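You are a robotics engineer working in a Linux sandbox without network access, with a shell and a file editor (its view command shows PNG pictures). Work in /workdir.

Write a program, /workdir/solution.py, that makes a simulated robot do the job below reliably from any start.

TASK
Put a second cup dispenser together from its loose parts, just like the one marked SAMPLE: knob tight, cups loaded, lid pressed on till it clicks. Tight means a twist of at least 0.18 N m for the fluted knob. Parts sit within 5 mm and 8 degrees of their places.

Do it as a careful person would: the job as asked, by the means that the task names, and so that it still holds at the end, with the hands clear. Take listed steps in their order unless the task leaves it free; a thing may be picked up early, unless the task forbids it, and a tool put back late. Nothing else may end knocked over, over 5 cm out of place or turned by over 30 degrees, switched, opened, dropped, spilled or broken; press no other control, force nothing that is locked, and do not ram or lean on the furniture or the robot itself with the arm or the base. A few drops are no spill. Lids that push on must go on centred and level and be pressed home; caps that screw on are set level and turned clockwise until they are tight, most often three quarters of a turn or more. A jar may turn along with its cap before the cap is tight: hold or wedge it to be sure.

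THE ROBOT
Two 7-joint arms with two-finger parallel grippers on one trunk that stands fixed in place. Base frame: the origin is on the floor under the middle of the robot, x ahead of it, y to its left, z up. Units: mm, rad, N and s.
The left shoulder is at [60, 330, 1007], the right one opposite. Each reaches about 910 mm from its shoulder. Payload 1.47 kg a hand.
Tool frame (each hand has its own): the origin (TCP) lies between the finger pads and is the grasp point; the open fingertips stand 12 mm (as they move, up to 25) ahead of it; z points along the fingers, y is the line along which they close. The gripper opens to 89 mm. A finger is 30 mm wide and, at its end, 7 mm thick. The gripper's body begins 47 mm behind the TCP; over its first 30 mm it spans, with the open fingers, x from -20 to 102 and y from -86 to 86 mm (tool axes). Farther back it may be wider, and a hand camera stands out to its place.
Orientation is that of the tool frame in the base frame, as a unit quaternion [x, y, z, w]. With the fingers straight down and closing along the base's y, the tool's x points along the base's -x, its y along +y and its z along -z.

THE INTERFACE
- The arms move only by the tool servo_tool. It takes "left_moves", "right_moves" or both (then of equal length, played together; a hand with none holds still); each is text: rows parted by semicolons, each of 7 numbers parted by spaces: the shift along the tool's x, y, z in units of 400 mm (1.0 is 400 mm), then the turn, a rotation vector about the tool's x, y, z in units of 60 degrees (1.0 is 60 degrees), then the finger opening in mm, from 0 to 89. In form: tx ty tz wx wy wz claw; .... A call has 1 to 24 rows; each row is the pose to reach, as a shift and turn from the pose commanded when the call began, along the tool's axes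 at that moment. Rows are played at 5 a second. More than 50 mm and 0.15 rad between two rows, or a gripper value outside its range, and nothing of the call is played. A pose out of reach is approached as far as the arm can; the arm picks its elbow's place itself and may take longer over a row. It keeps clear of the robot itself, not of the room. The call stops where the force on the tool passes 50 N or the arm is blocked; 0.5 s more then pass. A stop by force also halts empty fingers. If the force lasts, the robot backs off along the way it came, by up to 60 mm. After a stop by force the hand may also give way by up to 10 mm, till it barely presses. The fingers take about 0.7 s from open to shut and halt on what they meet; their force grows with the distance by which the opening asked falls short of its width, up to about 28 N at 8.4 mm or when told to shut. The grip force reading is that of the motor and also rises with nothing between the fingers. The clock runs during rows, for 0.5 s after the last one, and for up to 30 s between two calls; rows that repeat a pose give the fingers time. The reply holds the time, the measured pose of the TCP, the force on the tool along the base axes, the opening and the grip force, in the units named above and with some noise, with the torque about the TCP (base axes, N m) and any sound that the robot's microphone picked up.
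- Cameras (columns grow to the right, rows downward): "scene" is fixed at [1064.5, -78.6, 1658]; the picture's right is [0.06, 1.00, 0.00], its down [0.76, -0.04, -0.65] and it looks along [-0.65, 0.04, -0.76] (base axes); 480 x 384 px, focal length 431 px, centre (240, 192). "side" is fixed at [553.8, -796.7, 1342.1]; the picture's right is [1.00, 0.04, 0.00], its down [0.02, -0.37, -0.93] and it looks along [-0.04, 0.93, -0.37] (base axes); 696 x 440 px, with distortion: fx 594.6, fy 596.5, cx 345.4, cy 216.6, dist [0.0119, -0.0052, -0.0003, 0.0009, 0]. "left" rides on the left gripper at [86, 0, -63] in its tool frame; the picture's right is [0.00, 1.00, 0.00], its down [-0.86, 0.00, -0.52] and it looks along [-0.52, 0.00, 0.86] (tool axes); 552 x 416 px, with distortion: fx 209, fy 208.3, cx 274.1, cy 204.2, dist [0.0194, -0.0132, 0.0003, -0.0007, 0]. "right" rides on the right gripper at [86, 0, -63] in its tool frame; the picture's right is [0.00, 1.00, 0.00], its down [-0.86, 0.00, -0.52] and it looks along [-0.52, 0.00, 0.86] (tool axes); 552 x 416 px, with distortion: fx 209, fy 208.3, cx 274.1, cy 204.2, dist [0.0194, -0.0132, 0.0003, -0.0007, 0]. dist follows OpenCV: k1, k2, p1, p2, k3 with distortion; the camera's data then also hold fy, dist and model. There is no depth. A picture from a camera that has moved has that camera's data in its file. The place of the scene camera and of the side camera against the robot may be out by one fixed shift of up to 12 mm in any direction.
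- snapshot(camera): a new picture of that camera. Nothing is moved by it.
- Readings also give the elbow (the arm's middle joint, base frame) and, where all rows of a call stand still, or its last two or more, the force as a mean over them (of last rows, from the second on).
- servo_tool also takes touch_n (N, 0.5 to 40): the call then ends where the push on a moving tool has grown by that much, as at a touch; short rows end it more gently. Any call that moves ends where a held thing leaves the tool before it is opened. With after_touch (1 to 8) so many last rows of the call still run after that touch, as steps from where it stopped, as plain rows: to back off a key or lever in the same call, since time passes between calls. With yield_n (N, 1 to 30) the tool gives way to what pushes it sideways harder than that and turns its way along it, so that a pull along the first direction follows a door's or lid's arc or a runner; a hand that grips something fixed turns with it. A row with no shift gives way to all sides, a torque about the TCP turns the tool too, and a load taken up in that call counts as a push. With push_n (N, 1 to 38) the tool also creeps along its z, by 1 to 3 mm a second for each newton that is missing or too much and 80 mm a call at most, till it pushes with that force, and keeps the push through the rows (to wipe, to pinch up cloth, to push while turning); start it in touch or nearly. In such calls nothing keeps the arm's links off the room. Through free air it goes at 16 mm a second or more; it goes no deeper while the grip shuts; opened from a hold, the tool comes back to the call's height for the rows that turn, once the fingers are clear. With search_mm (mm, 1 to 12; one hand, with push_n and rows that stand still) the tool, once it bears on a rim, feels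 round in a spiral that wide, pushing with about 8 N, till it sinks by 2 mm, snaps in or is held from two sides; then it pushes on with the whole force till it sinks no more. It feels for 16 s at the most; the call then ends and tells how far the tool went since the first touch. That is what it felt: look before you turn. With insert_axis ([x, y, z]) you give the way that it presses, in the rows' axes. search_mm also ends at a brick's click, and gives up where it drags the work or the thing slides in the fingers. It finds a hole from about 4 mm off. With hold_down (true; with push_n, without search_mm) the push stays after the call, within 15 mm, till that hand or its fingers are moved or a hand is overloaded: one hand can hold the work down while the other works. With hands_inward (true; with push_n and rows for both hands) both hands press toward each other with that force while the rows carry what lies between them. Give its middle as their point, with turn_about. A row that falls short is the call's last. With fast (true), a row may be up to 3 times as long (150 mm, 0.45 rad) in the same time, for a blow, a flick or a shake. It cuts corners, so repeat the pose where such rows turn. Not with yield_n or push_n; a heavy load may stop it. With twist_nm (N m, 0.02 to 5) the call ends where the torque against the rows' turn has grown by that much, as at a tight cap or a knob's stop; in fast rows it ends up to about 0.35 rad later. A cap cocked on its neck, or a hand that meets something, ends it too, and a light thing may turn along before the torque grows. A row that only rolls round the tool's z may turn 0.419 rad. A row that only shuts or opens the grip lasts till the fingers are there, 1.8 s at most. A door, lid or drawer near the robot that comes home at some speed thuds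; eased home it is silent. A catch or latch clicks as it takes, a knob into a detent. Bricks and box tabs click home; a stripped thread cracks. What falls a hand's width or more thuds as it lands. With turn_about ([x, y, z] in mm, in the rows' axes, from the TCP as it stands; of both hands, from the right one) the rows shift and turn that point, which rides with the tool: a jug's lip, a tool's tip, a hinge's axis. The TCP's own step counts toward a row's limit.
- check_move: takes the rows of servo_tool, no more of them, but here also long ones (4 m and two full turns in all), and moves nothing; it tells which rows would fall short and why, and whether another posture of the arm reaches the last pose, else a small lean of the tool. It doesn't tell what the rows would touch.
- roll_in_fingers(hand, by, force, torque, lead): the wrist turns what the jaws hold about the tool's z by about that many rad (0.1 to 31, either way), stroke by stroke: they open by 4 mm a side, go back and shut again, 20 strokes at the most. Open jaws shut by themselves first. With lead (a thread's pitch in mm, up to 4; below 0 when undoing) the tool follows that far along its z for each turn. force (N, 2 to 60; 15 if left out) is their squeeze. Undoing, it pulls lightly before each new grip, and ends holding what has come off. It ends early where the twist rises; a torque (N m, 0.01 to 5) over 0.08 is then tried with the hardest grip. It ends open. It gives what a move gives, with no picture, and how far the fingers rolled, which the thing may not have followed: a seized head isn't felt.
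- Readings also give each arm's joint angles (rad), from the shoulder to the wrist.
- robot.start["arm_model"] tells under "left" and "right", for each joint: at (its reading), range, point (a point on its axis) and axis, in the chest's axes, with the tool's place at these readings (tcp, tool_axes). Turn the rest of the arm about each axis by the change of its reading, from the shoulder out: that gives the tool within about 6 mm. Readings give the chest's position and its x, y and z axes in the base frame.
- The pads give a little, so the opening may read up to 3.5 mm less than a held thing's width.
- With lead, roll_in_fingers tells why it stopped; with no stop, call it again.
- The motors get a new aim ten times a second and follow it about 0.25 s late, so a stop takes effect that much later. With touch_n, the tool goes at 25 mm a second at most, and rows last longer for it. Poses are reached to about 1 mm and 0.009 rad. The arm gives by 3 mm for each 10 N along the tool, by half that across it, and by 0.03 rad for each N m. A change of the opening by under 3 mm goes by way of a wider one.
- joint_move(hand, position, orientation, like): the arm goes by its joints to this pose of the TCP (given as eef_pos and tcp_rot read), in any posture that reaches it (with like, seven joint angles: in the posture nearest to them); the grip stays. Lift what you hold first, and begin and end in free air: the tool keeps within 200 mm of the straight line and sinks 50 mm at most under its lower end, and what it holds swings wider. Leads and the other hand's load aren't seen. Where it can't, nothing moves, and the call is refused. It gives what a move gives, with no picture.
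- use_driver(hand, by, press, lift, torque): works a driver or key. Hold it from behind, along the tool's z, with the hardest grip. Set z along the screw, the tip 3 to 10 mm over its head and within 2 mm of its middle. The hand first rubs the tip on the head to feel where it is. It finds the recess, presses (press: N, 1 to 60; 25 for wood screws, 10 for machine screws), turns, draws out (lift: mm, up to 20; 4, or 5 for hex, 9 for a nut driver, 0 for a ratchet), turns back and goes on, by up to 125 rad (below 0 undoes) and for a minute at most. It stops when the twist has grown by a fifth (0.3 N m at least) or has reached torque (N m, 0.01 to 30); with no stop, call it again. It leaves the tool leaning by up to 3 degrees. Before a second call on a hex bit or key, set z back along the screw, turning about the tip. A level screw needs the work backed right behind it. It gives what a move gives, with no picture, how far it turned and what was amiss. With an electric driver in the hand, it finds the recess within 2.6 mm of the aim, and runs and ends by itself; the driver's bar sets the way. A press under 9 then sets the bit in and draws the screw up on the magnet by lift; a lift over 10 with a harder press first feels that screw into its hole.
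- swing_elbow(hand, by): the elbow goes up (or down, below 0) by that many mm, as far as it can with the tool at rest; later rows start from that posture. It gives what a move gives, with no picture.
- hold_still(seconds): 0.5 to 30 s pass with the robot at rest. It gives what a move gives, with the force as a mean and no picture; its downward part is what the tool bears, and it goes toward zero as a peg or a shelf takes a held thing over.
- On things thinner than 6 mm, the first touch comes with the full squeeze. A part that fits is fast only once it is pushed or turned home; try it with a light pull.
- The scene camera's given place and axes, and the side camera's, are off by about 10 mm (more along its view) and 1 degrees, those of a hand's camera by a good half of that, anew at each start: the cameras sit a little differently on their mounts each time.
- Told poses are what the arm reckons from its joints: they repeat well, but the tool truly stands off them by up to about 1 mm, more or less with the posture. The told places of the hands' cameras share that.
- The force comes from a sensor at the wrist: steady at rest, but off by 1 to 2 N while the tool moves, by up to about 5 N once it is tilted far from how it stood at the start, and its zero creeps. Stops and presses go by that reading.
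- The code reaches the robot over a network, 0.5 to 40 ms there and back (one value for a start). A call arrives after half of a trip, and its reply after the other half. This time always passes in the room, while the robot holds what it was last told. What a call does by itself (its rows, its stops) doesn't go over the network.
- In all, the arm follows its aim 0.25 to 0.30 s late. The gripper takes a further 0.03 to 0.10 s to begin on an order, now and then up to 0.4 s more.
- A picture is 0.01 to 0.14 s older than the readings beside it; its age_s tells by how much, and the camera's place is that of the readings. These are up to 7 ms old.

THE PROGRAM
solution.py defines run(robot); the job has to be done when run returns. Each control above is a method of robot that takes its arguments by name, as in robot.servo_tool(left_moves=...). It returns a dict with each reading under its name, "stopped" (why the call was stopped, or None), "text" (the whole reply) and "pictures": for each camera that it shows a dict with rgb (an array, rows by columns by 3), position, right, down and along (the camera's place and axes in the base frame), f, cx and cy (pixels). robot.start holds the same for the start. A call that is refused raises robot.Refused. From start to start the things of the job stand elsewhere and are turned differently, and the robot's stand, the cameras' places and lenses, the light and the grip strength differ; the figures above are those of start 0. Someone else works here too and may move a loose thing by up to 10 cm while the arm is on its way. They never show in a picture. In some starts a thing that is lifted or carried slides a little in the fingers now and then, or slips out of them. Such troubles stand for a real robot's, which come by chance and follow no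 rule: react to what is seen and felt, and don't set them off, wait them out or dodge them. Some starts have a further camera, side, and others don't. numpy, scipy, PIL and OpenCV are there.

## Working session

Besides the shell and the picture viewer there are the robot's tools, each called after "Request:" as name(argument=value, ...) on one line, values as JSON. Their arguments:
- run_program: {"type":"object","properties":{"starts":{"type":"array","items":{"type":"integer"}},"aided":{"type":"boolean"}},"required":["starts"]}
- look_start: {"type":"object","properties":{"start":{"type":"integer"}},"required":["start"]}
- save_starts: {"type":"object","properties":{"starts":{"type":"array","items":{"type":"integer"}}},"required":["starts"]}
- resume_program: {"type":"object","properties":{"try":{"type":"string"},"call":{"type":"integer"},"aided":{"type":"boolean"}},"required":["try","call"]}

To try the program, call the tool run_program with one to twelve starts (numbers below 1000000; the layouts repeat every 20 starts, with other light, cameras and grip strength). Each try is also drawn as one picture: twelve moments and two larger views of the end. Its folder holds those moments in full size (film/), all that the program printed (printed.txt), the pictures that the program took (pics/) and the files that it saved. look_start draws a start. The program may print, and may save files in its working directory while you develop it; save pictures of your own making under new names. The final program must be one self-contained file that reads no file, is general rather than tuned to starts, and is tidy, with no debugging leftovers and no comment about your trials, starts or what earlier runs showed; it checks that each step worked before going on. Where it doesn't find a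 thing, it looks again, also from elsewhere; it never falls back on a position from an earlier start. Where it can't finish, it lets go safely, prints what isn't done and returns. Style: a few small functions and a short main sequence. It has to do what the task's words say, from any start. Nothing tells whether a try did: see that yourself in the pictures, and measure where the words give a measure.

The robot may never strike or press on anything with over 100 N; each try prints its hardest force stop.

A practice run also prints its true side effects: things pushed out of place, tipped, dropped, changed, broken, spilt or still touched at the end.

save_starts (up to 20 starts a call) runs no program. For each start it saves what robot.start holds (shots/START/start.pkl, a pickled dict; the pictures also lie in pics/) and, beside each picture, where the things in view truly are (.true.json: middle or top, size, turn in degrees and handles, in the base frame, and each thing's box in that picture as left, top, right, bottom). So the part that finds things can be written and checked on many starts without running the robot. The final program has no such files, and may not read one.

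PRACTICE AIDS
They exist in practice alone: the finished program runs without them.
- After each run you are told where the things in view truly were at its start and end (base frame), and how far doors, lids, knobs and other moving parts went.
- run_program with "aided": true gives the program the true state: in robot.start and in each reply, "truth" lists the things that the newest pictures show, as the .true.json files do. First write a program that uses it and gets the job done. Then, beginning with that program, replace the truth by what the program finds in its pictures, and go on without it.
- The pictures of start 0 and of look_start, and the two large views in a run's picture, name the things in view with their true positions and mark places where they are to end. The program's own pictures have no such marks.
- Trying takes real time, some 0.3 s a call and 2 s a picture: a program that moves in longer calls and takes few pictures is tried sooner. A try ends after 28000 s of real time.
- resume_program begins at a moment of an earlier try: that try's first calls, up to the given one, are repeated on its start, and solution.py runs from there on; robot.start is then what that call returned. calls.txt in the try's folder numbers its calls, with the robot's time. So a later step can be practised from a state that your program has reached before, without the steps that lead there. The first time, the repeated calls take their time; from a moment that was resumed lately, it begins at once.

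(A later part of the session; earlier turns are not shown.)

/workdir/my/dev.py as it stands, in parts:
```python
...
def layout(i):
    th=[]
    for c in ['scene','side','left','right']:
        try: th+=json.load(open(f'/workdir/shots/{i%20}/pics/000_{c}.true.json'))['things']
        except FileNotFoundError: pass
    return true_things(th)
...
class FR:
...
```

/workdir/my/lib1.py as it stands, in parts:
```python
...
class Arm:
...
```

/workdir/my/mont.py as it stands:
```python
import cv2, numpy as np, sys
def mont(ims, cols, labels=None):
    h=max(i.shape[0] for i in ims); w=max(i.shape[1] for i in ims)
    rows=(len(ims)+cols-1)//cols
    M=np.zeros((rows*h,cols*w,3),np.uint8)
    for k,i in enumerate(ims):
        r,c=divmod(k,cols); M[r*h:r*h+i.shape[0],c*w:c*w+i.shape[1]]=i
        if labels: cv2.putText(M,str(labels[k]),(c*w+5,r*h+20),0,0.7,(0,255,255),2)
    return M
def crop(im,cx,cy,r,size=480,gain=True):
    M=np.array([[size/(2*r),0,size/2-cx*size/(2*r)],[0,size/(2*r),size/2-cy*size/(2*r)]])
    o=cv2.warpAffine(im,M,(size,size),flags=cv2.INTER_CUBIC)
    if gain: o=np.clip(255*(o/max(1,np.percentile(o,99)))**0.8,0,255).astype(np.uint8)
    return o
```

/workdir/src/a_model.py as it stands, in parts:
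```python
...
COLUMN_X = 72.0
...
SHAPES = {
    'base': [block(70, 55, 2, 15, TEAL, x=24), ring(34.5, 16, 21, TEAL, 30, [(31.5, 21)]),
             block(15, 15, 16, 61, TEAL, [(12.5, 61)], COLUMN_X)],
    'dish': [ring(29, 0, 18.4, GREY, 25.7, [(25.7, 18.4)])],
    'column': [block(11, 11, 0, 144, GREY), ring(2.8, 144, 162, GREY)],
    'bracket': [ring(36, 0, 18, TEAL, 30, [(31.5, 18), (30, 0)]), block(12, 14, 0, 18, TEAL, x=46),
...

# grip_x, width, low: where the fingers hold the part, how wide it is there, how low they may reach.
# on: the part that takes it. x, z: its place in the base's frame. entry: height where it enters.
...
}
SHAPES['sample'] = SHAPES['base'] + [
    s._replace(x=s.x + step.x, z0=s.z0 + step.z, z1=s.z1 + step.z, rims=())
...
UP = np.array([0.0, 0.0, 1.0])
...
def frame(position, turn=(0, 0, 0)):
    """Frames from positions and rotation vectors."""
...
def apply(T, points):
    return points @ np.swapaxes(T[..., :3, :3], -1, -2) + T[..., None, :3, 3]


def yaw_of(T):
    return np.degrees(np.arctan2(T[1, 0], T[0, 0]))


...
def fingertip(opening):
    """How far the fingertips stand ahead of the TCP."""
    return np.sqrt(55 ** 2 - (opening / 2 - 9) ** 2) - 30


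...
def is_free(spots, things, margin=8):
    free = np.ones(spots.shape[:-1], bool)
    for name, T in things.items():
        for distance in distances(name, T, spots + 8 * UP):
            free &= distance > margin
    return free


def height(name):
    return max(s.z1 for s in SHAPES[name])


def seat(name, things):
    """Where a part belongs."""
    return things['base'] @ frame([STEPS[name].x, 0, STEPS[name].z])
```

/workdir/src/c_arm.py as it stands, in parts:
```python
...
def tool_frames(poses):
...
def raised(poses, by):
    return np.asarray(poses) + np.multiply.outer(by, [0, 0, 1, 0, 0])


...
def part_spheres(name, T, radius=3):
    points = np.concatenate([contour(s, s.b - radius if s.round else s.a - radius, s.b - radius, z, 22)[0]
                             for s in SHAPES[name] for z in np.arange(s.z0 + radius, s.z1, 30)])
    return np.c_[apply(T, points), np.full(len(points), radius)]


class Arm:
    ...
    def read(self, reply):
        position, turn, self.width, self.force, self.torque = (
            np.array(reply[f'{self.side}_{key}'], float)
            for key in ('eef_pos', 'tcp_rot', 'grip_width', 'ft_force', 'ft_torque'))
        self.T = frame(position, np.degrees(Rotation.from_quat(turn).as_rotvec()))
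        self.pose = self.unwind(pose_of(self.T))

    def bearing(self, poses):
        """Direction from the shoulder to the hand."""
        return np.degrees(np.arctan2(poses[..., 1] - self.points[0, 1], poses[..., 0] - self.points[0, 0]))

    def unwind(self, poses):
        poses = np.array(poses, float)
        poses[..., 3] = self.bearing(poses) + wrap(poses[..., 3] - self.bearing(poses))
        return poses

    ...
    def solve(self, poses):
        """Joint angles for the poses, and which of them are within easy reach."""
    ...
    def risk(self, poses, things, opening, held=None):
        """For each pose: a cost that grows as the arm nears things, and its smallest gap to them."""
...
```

View /workdir/my/a.png

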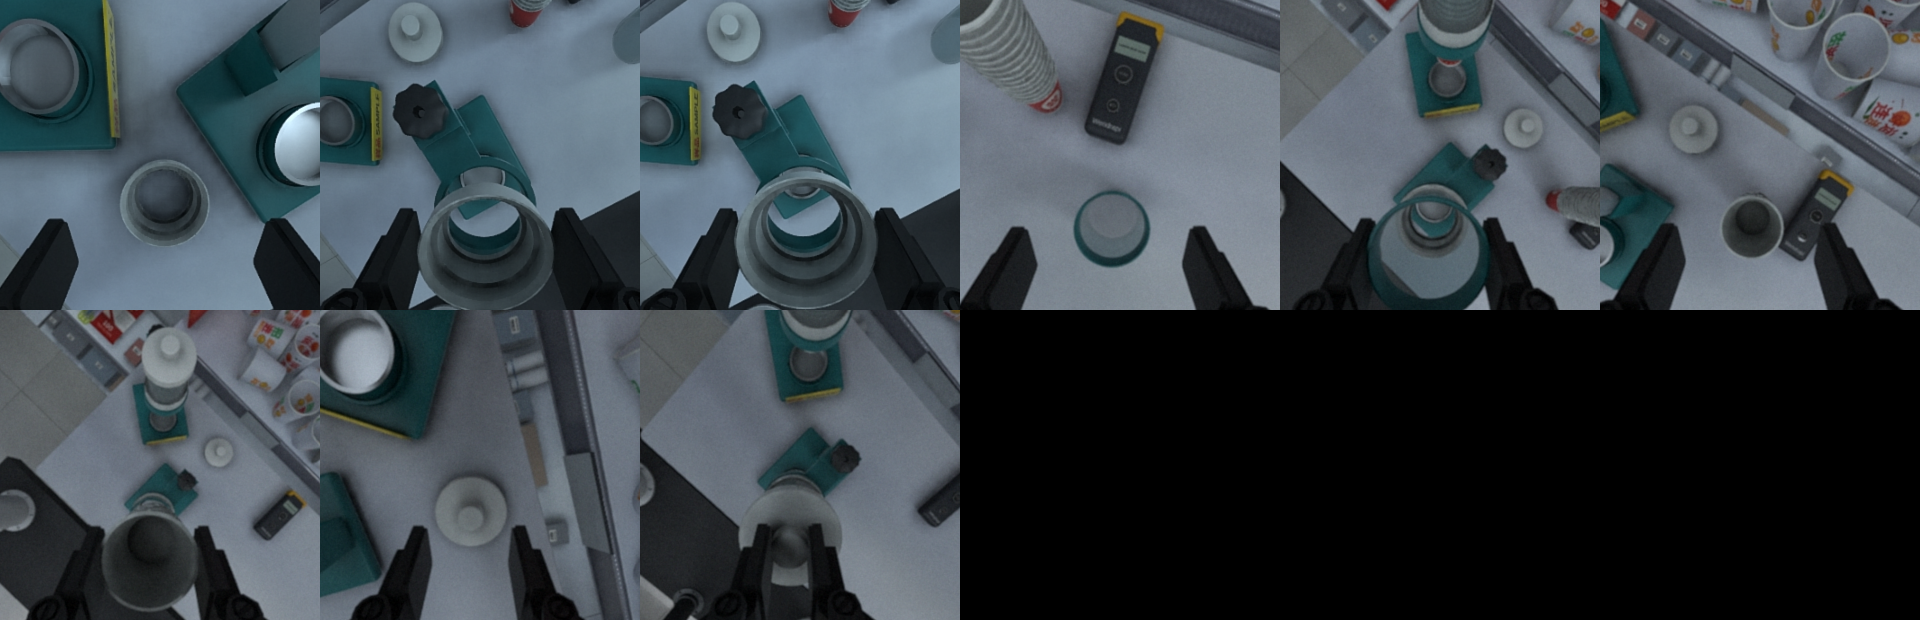

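```bash
cd /workdir && python3 - <<'E'
s=open('src/a_model.py').read()
old=s[s.index("# grip_x, width, low"):s.index("SHAPES['sample']")]
new='''# grip_x, width, low, tilt: where the fingers hold the part, how wide it is there, how low they may
# reach and how they best lean. on: the part that takes it. x, z: its place in the base's frame.
# entry, rest: the heights at which it enters that place and to which it goes without force.
Step = namedtuple('Step', 'grip_x width low tilt on x z entry rest')
STEPS = {
    'dish': Step(0, 58, 7, 10, 'base', 0, 16, 21, 16),
    'column': Step(0, 22, 105, 15, 'base', COLUMN_X, 16, 61, 16),
    'bracket': Step(COLUMN_X, 30, 3, 10, 'column', 0, 143, 178, 143),
    'knob': Step(0, 27, 3, 0, 'column', COLUMN_X, 167, 178, 173),
    'collar': Step(0, 67, 19.5, 15, 'bracket', 0, 143, 161, 142),
    'tube': Step(0, 58, 45, 30, 'collar', 0, 165, 178, 164),
    'cups': Step(0, 50, 112, 30, 'tube', 0, 96, 240, 136),
    'lid': Step(0, 21, 14.5, 15, 'tube', 0, 230, 240, 236),
}
'''
s=s.replace(old,new)
old=s[s.index("def seat("):]
new='''def seat(name, things, level='z'):
    """Where a part belongs."""
    return things['base'] @ frame([STEPS[name].x, 0, getattr(STEPS[name], level)])
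'''
s=s.replace(old,new)
open('src/a_model.py','w').write(s)
E
cat > src/d_plan.py <<'E'

# ---------------------------------------------------------------- planning

STROKE = 135
SAFE_GAP = 12

Plan = namedtuple('Plan', 'cost gap arm grasp place')


def grasp_poses(name, T, headings, tilt):
    """Poses at which the fingers hold a part that stands upright at T."""
    step = STEPS[name]
    pad_height = step.low + 8 * np.cos(np.radians(tilt)) + 15 * abs(np.sin(np.radians(tilt)))
    poses = np.array([[*apply(T, np.array([step.grip_x, 0, pad_height]))[0], h, tilt] for h in headings])
    poses[:, :3] -= tool_frames(poses)[:, :3, 2] * (fingertip(step.width) - 8)
    return poses


def hover_height(name):
    return max(60, height(name) - STEPS[name].low + 25)


def entry_height(name):
    return STEPS[name].entry - STEPS[name].rest


def opening_for(name, spare):
    return min(OPEN, STEPS[name].width + spare)


def rate(arm, poses, offsets, things, opening):
    """Cost and smallest gap of each pose, taken over the given offsets from it."""
    lines = poses[:, None] + offsets
    cost, gap = arm.risk(lines, things, opening)
    return cost.max(1) + abs(lines[..., 3] - arm.bearing(lines)).max(1) / 12, gap.min(1)


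def plan_with(arm, tilt, name, things, spot):
    """The best headings for this arm and tilt to take a part to its seat, or to a spot on the table."""
    others = {other: T for other, T in things.items() if other != name}
    turns = np.arange(0, 360, {'column': 90, 'bracket': 180}.get(name, 15))
    target = seat(name, things, 'rest') if spot is None else spot
    grasps, places = (arm.unwind(grasp_poses(name, T, yaw_of(T) + turns, tilt)) for T in (things[name], target))
    lifts, lowers = (raised(np.zeros(5), np.linspace(0, top, 4)) for top in (hover_height(name), entry_height(name) + 20))
    if name == 'knob':
        lowers = np.r_[lowers, np.outer(np.linspace(0, STROKE + 40, 8), [0, 0, 0, -1, 0])]
    grasp_cost, grasp_gap = rate(arm, grasps, lifts, others, opening_for(name, 24))
    place_cost, place_gap = rate(arm, places, lowers if spot is None else lifts, others, opening_for(name, 14))
    cost = grasp_cost[:, None] + place_cost + abs(grasps[:, None, 3] - places[:, 3]) / 40
    if name == 'bracket':
        cost[~np.eye(2, dtype=bool)] = np.inf
    i, j = np.unravel_index(cost.argmin(), cost.shape)
    gap = min(grasp_gap[i], place_gap[j] + 8 * (spot is None))
    return Plan(cost[i, j] + abs(tilt - STEPS[name].tilt) / 2, gap, arm, grasps[i], places[j])


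def plan(arms, name, things, spot=None):
    return min((plan_with(arm, tilt, name, things, spot) for arm in arms for tilt in range(-10, 41, 10)),
               key=lambda option: option.cost)


def lack_of_room(option):
    return np.clip(SAFE_GAP - option.gap, 0, 100)


def forecast(arms, things, todo):
    """The lack of room that each of the remaining steps will meet."""
    things, lacks = dict(things), {}
    for name in todo:
        lacks[name] = lack_of_room(plan(arms, name, things))
        things[name] = seat(name, things)
    return lacks


def clearing_move(arms, things, todo, spots):
    """A part and a vacated spot for it that make room for a cramped step, if there are such."""
    lacks = forecast(arms, things, todo)
    cramped = [things[name][:3, 3] for name in todo if lacks[name] > 3]
    best, lowest = None, sum(lacks.values()) - 3
    for name, spot in product(todo, spots):
        near = any(np.linalg.norm(things[name][:3, 3] - place) < 150 for place in cramped)
        if near and is_free(spot[:3, 3], things, SHAPES[name][-1].b + 25):
            lack = lack_of_room(plan(arms, name, things, spot))
            if lack < lowest:
                lack += sum(forecast(arms, {**things, name: spot}, todo).values())
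            if lack < lowest:
                best, lowest = (name, spot), lack
    return best
E
cat > my/tplan.py <<'E'
exec(open('my/dev.py').read())
for i in map(int,sys.argv[1:]):
    R=FR(i); arms=[Arm(R,'left'),Arm(R,'right')]; th=layout(i); line=''; t0=time.time(); spots=[]; todo=list(STEPS)
    for n in STEPS:
        m=clearing_move(arms,th,todo,spots) if spots else None
        if m:
            p=plan(arms,m[0],th,m[1]); line+=f'[{m[0]}->{m[1][:2,3].round()} {p.arm.side[0]}{p.grasp[4]:.0f} g{p.gap:.0f}]'; th[m[0]]=m[1]
        p=plan(arms,n,th); spots.append(th[n]); th[n]=seat(n,th); todo.pop(0)
        line+=f'|{n[:3]} {p.arm.side[0]}{p.grasp[4]:.0f} {p.cost:.0f} {p.gap:.0f}'.ljust(15)
    print(f'{i:2d}',line,int(time.time()-t0),flush=True)
E
export OMP_NUM_THREADS=1 OPENBLAS_NUM_THREADS=1
(python3 my/tplan.py $(seq 0 9) > /tmp/a.txt 2>&1 & python3 my/tplan.py $(seq 10 19) > /tmp/b.txt 2>&1; wait; cat /tmp/a.txt /tmp/b.txt)
```

```text
 0 |dis r10 21 16 [lid->[356.  94.] r10 g24]|col r10 5 40  |bra r10 25 19 [cups->[ 724. -239.] r30 g31]|kno r0 33 19  |col r20 14 18 |tub r30 5 31  |cup r30 7 22  |lid l20 12 21  30
 1 |dis r10 17 16 |col r10 4 47  |bra r10 17 19 |kno r40 61 13 |col r20 16 18 |tub r30 1 44  |cup r30 7 22  |lid r40 29 21  15
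 2 |dis l10 17 16 [lid->[303.  30.] r20 g23]|col l10 4 68  |bra l10 13 19 |kno r0 34 19  |col l10 12 17 |tub r30 1 27  |cup r30 7 22  |lid l20 11 21  25
 3 |dis r10 16 16 |col l0 14 25  |bra r10 12 19 |kno l10 41 19 |col r20 12 18 |tub r30 7 22  |cup r30 7 22  |lid l20 12 21  14
 4 |dis l10 22 16 |col l20 7 57  |bra r10 14 19 |kno r40 1037 -inf|col l20 13 18 |tub r30 1 44  |cup l30 7 22  |lid r20 17 21  60
 5 |dis r10 20 16 [lid->[326.  21.] r10 g16]|col r10 5 48  |bra r10 13 19 |kno l0 45 14  |col r20 12 18 |tub r30 3 24  |cup r30 6 22  |lid r20 11 21  19
 6 |dis r10 29 16 [lid->[345. 148.] r20 g15]|col l10 6 54  |bra r10 25 19 |kno l0 40 15  |col r20 17 18 |tub r30 3 23  |cup r30 11 21 |lid l20 11 21  21
 7 |dis r10 16 16 |col r20 8 24  |bra r10 19 19 |kno r10 1033 -inf|col l20 12 18 |tub r30 1 44  |cup r30 6 22  |lid r20 16 21  39
 8 |dis r10 19 16 |col r10 5 65  |bra r10 16 19 |kno r0 35 19  |col r20 12 18 |tub r30 6 23  |cup l30 6 22  |lid r20 17 21  12
 9 |dis r10 26 16 [lid->[ 632. -120.] l30 g15]|col r20 5 70  |bra r20 18 19 |kno l0 37 19  |col r20 16 18 |tub r30 2 24  |cup l30 6 22  |lid r20 12 21  14
10 |dis r10 18 16 [lid->[327.  22.] r20 g19]|col l20 4 42  |bra r10 14 19 |kno l0 33 19  |col r20 14 18 |tub r30 3 28  |cup r30 6 22  |lid l20 11 21  26
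11 |dis l10 32 16 |col l10 9 70  |bra r10 25 19 |kno r-10 60 10|col l20 14 18 |tub r30 1 28  |cup r30 7 22  |lid r20 21 20  16
12 |dis r10 18 16 [lid->[343.  86.] r20 g20]|col l10 5 70  |bra r10 24 19 [cups->[ 726. -153.] r30 g40]|kno l0 41 19  |col r20 12 18 |tub r30 8 15  |cup r30 6 22  |lid l20 12 21  28
13 |dis l10 19 16 [lid->[313.  43.] r20 g27]|col l20 4 59  |bra r10 27 19 |kno r0 36 19  |col l20 12 18 |tub r30 5 25  |cup r30 7 22  |lid l20 12 21  24
14 |dis l10 17 16 |col l10 8 40  |bra l10 18 19 |kno l0 39 19  |col l20 15 18 |tub r30 1 44  |cup r30 7 22  |lid r20 15 21  13
15 |dis l10 16 16 |col r10 7 60  |bra r10 28 14 |kno r40 1037 -inf|col l20 14 18 |tub r30 1 34  |cup r30 6 22  |lid r20 12 21  39
16 |dis l10 16 16 |col r10 4 41  |bra r10 22 19 |kno l0 32 19  |col r20 35 16 |tub r10 13 23 |cup r30 6 22  |lid r20 12 21  12
17 |dis r-10 29 16[lid->[362.   9.] r20 g24]|col r10 4 64  |bra r10 20 19 [cups->[ 702. -240.] r30 g21]|kno r0 38 16  |col r20 14 18 |tub r30 4 24  |cup r30 6 22  |lid l20 11 21  27
18 |dis l10 18 16 [cups->[423.  -7.] l30 g25]|col l20 7 70  |bra r10 29 19 |kno r10 1035 -inf|col l20 13 18 |tub r30 1 44  |cup r30 6 22  |lid r20 19 21  35
19 |dis r10 16 16 [bracket->[ 433. -125.] r0 g14]|col l20 4 49  [lid->[ 549. -188.] r10 g17]|bra r10 24 19 |kno r0 38 19  |col r20 11 18 |tub r20 7 26  |cup r30 6 22  |lid r20 13 21  27
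```

```bash
cd /workdir && python3 - <<'E'
s=open('src/d_plan.py').read()
s=s.replace("STROKE = 135","STROKE = 90")
s=s.replace("SHAPES[name][-1].b + 25)","max(s.x + s.b for s in SHAPES[name]) + 12)")
open('src/d_plan.py','w').write(s)
E
export OMP_NUM_THREADS=1 OPENBLAS_NUM_THREADS=1
(python3 my/tplan.py 1 4 7 11 > /tmp/a.txt 2>&1 & python3 my/tplan.py 15 18 19 9 > /tmp/b.txt 2>&1; wait; cat /tmp/a.txt /tmp/b.txt)
cat > my/t12.py <<'E'
# hover and in-hand fits on the logged start-14 pictures
exec(open('my/dev.py').read())
L=pickle.load(open('runs/005_start14/log.pkl','rb'))[:16]+pickle.load(open('runs/006_start14/log.pkl','rb'))
print(open('my/t9.py').read()[:900])
E
python3 my/t12.py
```

```text
 1 |dis r10 17 16 |col r10 4 47  |bra r10 17 19 |kno r40 58 13 |col r20 16 18 |tub r30 1 44  |cup r30 7 22  |lid r40 29 21  12
 4 |dis l10 22 16 |col l20 7 57  |bra r10 14 19 |kno r40 57 16 |col l20 13 18 |tub r30 1 44  |cup l30 7 22  |lid r20 17 21  13
 7 |dis r10 16 16 |col r20 8 24  |bra r10 19 19 |kno r10 34 20 |col l20 12 18 |tub r30 1 44  |cup r30 6 22  |lid r20 16 21  13
11 |dis l10 32 16 |col l10 9 70  |bra r10 25 19 |kno r-10 57 10|col l20 14 18 |tub r30 1 28  |cup r30 7 22  |lid r20 21 20  13
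15 |dis l10 16 16 |col r10 7 60  |bra r10 28 14 |kno r10 39 20 |col l20 14 18 |tub r30 1 34  |cup r30 6 22  |lid r20 12 21  12
18 |dis l10 18 16 [cups->[423.  -7.] l30 g25]|col l20 7 70  |bra r10 29 19 |kno r10 37 20 |col l20 13 18 |tub r30 1 44  |cup r30 6 22  |lid r20 19 21  17
19 |dis r10 16 16 [lid->[ 433. -125.] r20 g25]|col l20 4 49  |bra r10 1029 -inf|kno r0 34 19  |col r20 11 18 |tub r20 7 26  |cup r30 6 22  |lid l20 13 21  27
 9 |dis r10 26 16 [lid->[ 632. -120.] l30 g15]|col r20 5 70  |bra r20 18 19 |kno l0 35 19  |col r20 16 18 |tub r30 2 24  |cup l30 6 22  |lid r20 12 21  18
exec(open('my/dev.py').read())
A=np.array([[offset(inverse(v.tool)@v.told) for v in survey(i)[0]] for i in range(20,40)])
print(A.mean(0)); print(A.std(0)); print(A.mean((0,1)))
N=nudge(A.mean((0,1))); R=[]
View.finger_edges=lambda s:(np.zeros((0,3)),np.zeros((0,3)))
for i in range(20,40,2):
  r=[]
  for mode in (0,1):
    V,arms,tr=survey(i); th=dict(tr)
    if mode:
        for v in V: v.told=v.tool@N
    g=lambda ns:[([n],th[n],ON_TABLE*[.05,.05,1,1,1,.1]) for n in ns if n in th]
    fit(V,th,g(['base','bracket','knob','tube']),[10,8,6,4,3,2,2],True)
    E=np.concatenate([v.edge_errors(*v.visible_edges(n,th),2)[0] for v in V for n in('base','bracket','tube')])
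    r+=[np.mean([likeness(V,th,n)[0] for n in('base','bracket','tube')]),np.abs(E).mean()]
  R.append(r)
print(np.round(R,3).tolist()); print(np.mean(R,0).round(4).tolist())
```

```bash
cd /workdir && cat > my/t13.py <<'E'
exec(open('my/dev.py').read())
R=FR(19); arms=[Arm(R,'left'),Arm(R,'right')]; th=layout(19)
print(np.degrees(arms[1].limits).round())
for n in ['dish','column']: th[n]=seat(n,th)
print(yaw_of(th['bracket']),th['bracket'][:3,3])
for arm in arms:
  for tilt in (-20,-10,0,10,20,30):
    s=''
    for T,h in ((th['bracket'],(0,60)),(seat('bracket',th),(0,55))):
        P=arm.unwind(grasp_poses('bracket',T,yaw_of(T)+np.array([0,180]),tilt))
        for p in P:
            q,ok=arm.solve(raised(p,np.array(h)))
            s+=f' tw{p[3]-arm.bearing(p):5.0f} {ok.astype(int)} el{q[1,3]:.2f} q7 {q[1,6]:5.2f}|'
    print(arm.side[0],tilt,s)
E
python3 my/t13.py
```

```text
[[-175. -116. -175.   -3. -175.  -95. -175.]
 [ 175.  118.  175.  181.  175.  178.  175.]]
-154.0 [ 672.92 -236.82  900.  ]
l -20  tw -106 [0 0] el0.83 q7 -1.87| tw   73 [0 0] el0.76 q7  1.31| tw   80 [1 0] el0.62 q7  1.46| tw  -99 [1 1] el0.69 q7 -1.73|
l -10  tw -106 [0 0] el0.82 q7 -1.93| tw   73 [0 0] el0.77 q7  1.34| tw   80 [1 0] el0.50 q7  1.47| tw  -99 [1 0] el0.40 q7 -1.78|
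l 0  tw -106 [0 0] el0.80 q7 -1.98| tw   74 [0 0] el0.79 q7  1.37| tw   81 [1 0] el0.31 q7  1.45| tw  -99 [1 0] el0.31 q7 -1.79|
l 10  tw -107 [0 0] el0.78 q7 -2.04| tw   74 [0 0] el0.81 q7  1.41| tw   81 [1 0] el0.39 q7  1.47| tw -100 [1 0] el0.75 q7 -1.86|
l 20  tw -107 [0 0] el0.77 q7 -2.09| tw   74 [0 0] el0.83 q7  1.45| tw   81 [1 1] el0.65 q7  1.56| tw -100 [0 0] el0.63 q7 -1.90|
l 30  tw -107 [0 0] el0.75 q7 -2.12| tw   74 [0 0] el0.85 q7  1.48| tw   81 [1 1] el0.80 q7  1.63| tw -100 [0 0] el0.66 q7 -1.92|
r -20  tw -160 [1 1] el2.06 q7  2.65| tw   19 [1 1] el1.06 q7 -0.31| tw   15 [0 0] el0.60 q7 -0.30| tw -164 [1 1] el1.49 q7  2.88|
r -10  tw -160 [1 1] el1.87 q7  2.81| tw   20 [1 1] el1.39 q7 -0.32| tw   16 [0 0] el0.60 q7 -0.29| tw -164 [0 0] el1.17 q7  2.93|
r 0  tw -160 [0 1] el1.65 q7  2.92| tw   20 [1 1] el1.65 q7 -0.36| tw   16 [1 1] el0.65 q7 -0.29| tw -164 [0 0] el0.63 q7  2.93|
r 10  tw -160 [0 0] el1.38 q7  2.93| tw   20 [1 1] el1.87 q7 -0.41| tw   16 [1 1] el1.18 q7 -0.31| tw -164 [0 0] el0.65 q7  2.93|
r 20  tw -161 [0 0] el1.04 q7  2.93| tw   20 [1 1] el2.06 q7 -0.51| tw   16 [1 1] el1.49 q7 -0.35| tw -165 [0 0] el0.61 q7  2.93|
r 30  tw -161 [0 0] el0.29 q7  2.87| tw   20 [1 1] el2.22 q7 -0.67| tw   16 [1 1] el1.73 q7 -0.42| tw -165 [0 0] el0.60 q7  2.93|
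```

```bash
cd /workdir && python3 - <<'E'
s=open('src/d_plan.py').read()
old=s[s.index("def plan(arms"):s.index("def lack_of_room")]
new='''def plan(arms, name, things, spot=None):
    tilts = range(-10, 41 if spot is not None else STEPS[name].tilt + 21, 10)
    return min((plan_with(arm, tilt, name, things, spot) for arm in arms for tilt in tilts),
               key=lambda option: option.cost)


'''
s=s.replace(old,new)
old=s[s.index("def clearing_move"):]
new='''def spots_for(name, things, vacated):
    """Where a part could be set down: on a vacated spot or, the long bracket, turned where it lies."""
    if name == 'bracket':
        vacated = [things[name] @ frame([25, 0, 0], turn * UP) @ frame([-25, 0, 0]) for turn in (-60, 60)]
    return [spot for spot in vacated if is_free(part_spheres(name, spot)[:, :3], without(things, name), 15).all()]


def clearing_move(arms, things, todo, vacated):
    """A part and a spot for it that make room for a cramped step, if there are such."""
    lacks = forecast(arms, things, todo)
    cramped = [things[name][:3, 3] for name in todo if lacks[name] > 3]
    nearby = [name for name in todo if any(np.linalg.norm(things[name][:3, 3] - place) < 150 for place in cramped)]
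    best, lowest = None, sum(lacks.values()) - 3
    for name in nearby:
        for spot in spots_for(name, things, vacated):
            lack = lack_of_room(plan(arms, name, things, spot))
            if lack < lowest:
                lack += sum(forecast(arms, {**things, name: spot}, todo).values())
            if lack < lowest:
                best, lowest = (name, spot), lack
    return best
'''
s=s.replace(old,new)
s=s.replace("    others = {other: T for other, T in things.items() if other != name}\n","    others = without(things, name)\n")
open('src/d_plan.py','w').write(s)
s=open('src/a_model.py').read()
s=s.replace("def height(name):",'''def without(things, name):
    return {other: T for other, T in things.items() if other != name}


def height(name):''')
open('src/a_model.py','w').write(s)
s=open('my/tplan.py').read()
s=s.replace(" if spots else None","")
open('my/tplan.py','w').write(s)
E
export OMP_NUM_THREADS=1 OPENBLAS_NUM_THREADS=1
(python3 my/tplan.py $(seq 0 9) > /tmp/a.txt 2>&1 & python3 my/tplan.py $(seq 10 19) > /tmp/b.txt 2>&1; wait; cat /tmp/a.txt /tmp/b.txt)
```

```text
 0 |dis r10 21 16 [lid->[356.  94.] r10 g24]|col r10 5 40  |bra r10 25 19 [cups->[ 724. -239.] r30 g31]|kno r0 31 19  |col r20 14 18 |tub r30 5 31  |cup r30 7 22  |lid l20 12 21  22
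 1 |dis r10 17 16 [knob->[330.  92.] r0 g22]|col r10 4 47  |bra r10 17 19 |kno l0 31 19  |col r20 16 18 |tub r30 1 44  |cup r30 7 22  |lid l-10 40 16 18
 2 |dis l10 17 16 [lid->[303.  30.] r20 g23]|col l10 4 68  |bra l10 13 19 |kno r0 32 19  |col l10 12 17 |tub r30 1 27  |cup r30 7 22  |lid l20 11 21  21
 3 |dis r10 16 16 |col l0 14 25  |bra r10 12 19 |kno l10 39 19 |col r20 12 18 |tub r30 7 22  |cup r30 7 22  |lid l20 12 21  13
 4 |dis l10 22 16 [knob->[465. 227.] l10 g14]|col l20 7 57  |bra r10 14 19 |kno r10 33 20 |col l20 13 18 |tub r30 1 44  |cup l30 7 22  |lid r20 17 21  28
 5 |dis r10 20 16 [lid->[326.  21.] r10 g16]|col r10 5 48  |bra r10 13 19 |kno l0 43 14  |col r20 12 18 |tub r30 3 24  |cup r30 6 22  |lid r20 11 21  18
 6 |dis r10 29 16 [lid->[345. 148.] r20 g15]|col l10 6 54  |bra r10 25 19 |kno l0 38 15  |col r20 17 18 |tub r30 3 23  |cup r30 11 21 |lid l20 11 21  18
 7 |dis r10 16 16 |col r20 8 24  |bra r10 19 19 |kno r10 34 20 |col l20 12 18 |tub r30 1 44  |cup r30 6 22  |lid r20 16 21  15
 8 |dis r10 19 16 |col r10 5 65  |bra r10 16 19 |kno r0 31 19  |col r20 12 18 |tub r30 6 23  |cup l30 6 22  |lid r20 17 21  15
 9 |dis r10 26 16 [lid->[ 632. -120.] l30 g15]|col r20 5 70  |bra r20 18 19 |kno l0 35 19  |col r20 16 18 |tub r30 2 24  |cup l30 6 22  |lid r20 12 21  21
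10 |dis r10 18 16 [lid->[327.  22.] r20 g19]|col l20 4 42  |bra r10 14 19 |kno l0 31 19  |col r20 14 18 |tub r30 3 28  |cup r30 6 22  |lid l20 11 21  20
11 |dis l10 32 16 |col l10 9 70  |bra r10 25 19 |kno r-10 57 10|col l20 14 18 |tub r30 1 28  |cup r30 7 22  |lid r20 21 20  13
12 |dis r10 18 16 [lid->[343.  86.] r20 g20]|col l10 5 70  |bra r10 24 19 [cups->[ 726. -153.] r30 g40]|kno l0 38 19  |col r20 12 18 |tub r30 8 15  |cup r30 6 22  |lid l20 12 21  28
13 |dis l10 19 16 [lid->[313.  43.] r20 g27]|col l20 4 59  |bra r10 27 19 |kno r0 34 19  |col l20 12 18 |tub r30 5 25  |cup r30 7 22  |lid l20 12 21  21
14 |dis l10 17 16 |col l10 8 40  |bra l10 18 19 |kno l0 36 19  |col l20 15 18 |tub r30 1 44  |cup r30 7 22  |lid r20 15 21  13
15 |dis l10 16 16 |col r10 7 60  |bra r10 28 14 |kno r10 39 20 |col l20 14 18 |tub r30 1 34  |cup r30 6 22  |lid r20 12 21  13
16 |dis l10 16 16 |col r10 4 41  |bra r10 22 19 |kno l0 30 19  |col r20 35 16 |tub r10 13 23 |cup r30 6 22  |lid r20 12 21  13
17 |dis r-10 29 16[lid->[362.   9.] r20 g24]|col r10 4 64  [cups->[ 446. -107.] r30 g25]|bra r10 20 19 |kno r0 31 19  |col r20 14 18 |tub r30 4 24  |cup r40 14 19 |lid l20 11 21  24
18 |dis l10 18 16 [cups->[423.  -7.] l30 g25]|col l20 7 70  |bra r10 29 19 |kno r10 37 20 |col l20 13 18 |tub r30 1 44  |cup r30 6 22  |lid r20 19 21  20
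19 [bracket->[ 652. -223.] r0 g14]|dis r10 16 16 [lid->[ 433. -125.] r20 g25]|col l20 4 49  |bra r10 23 19 |kno r0 34 19  |col r20 11 18 |tub r20 7 26  |cup r30 6 22  |lid l20 13 21  28
```

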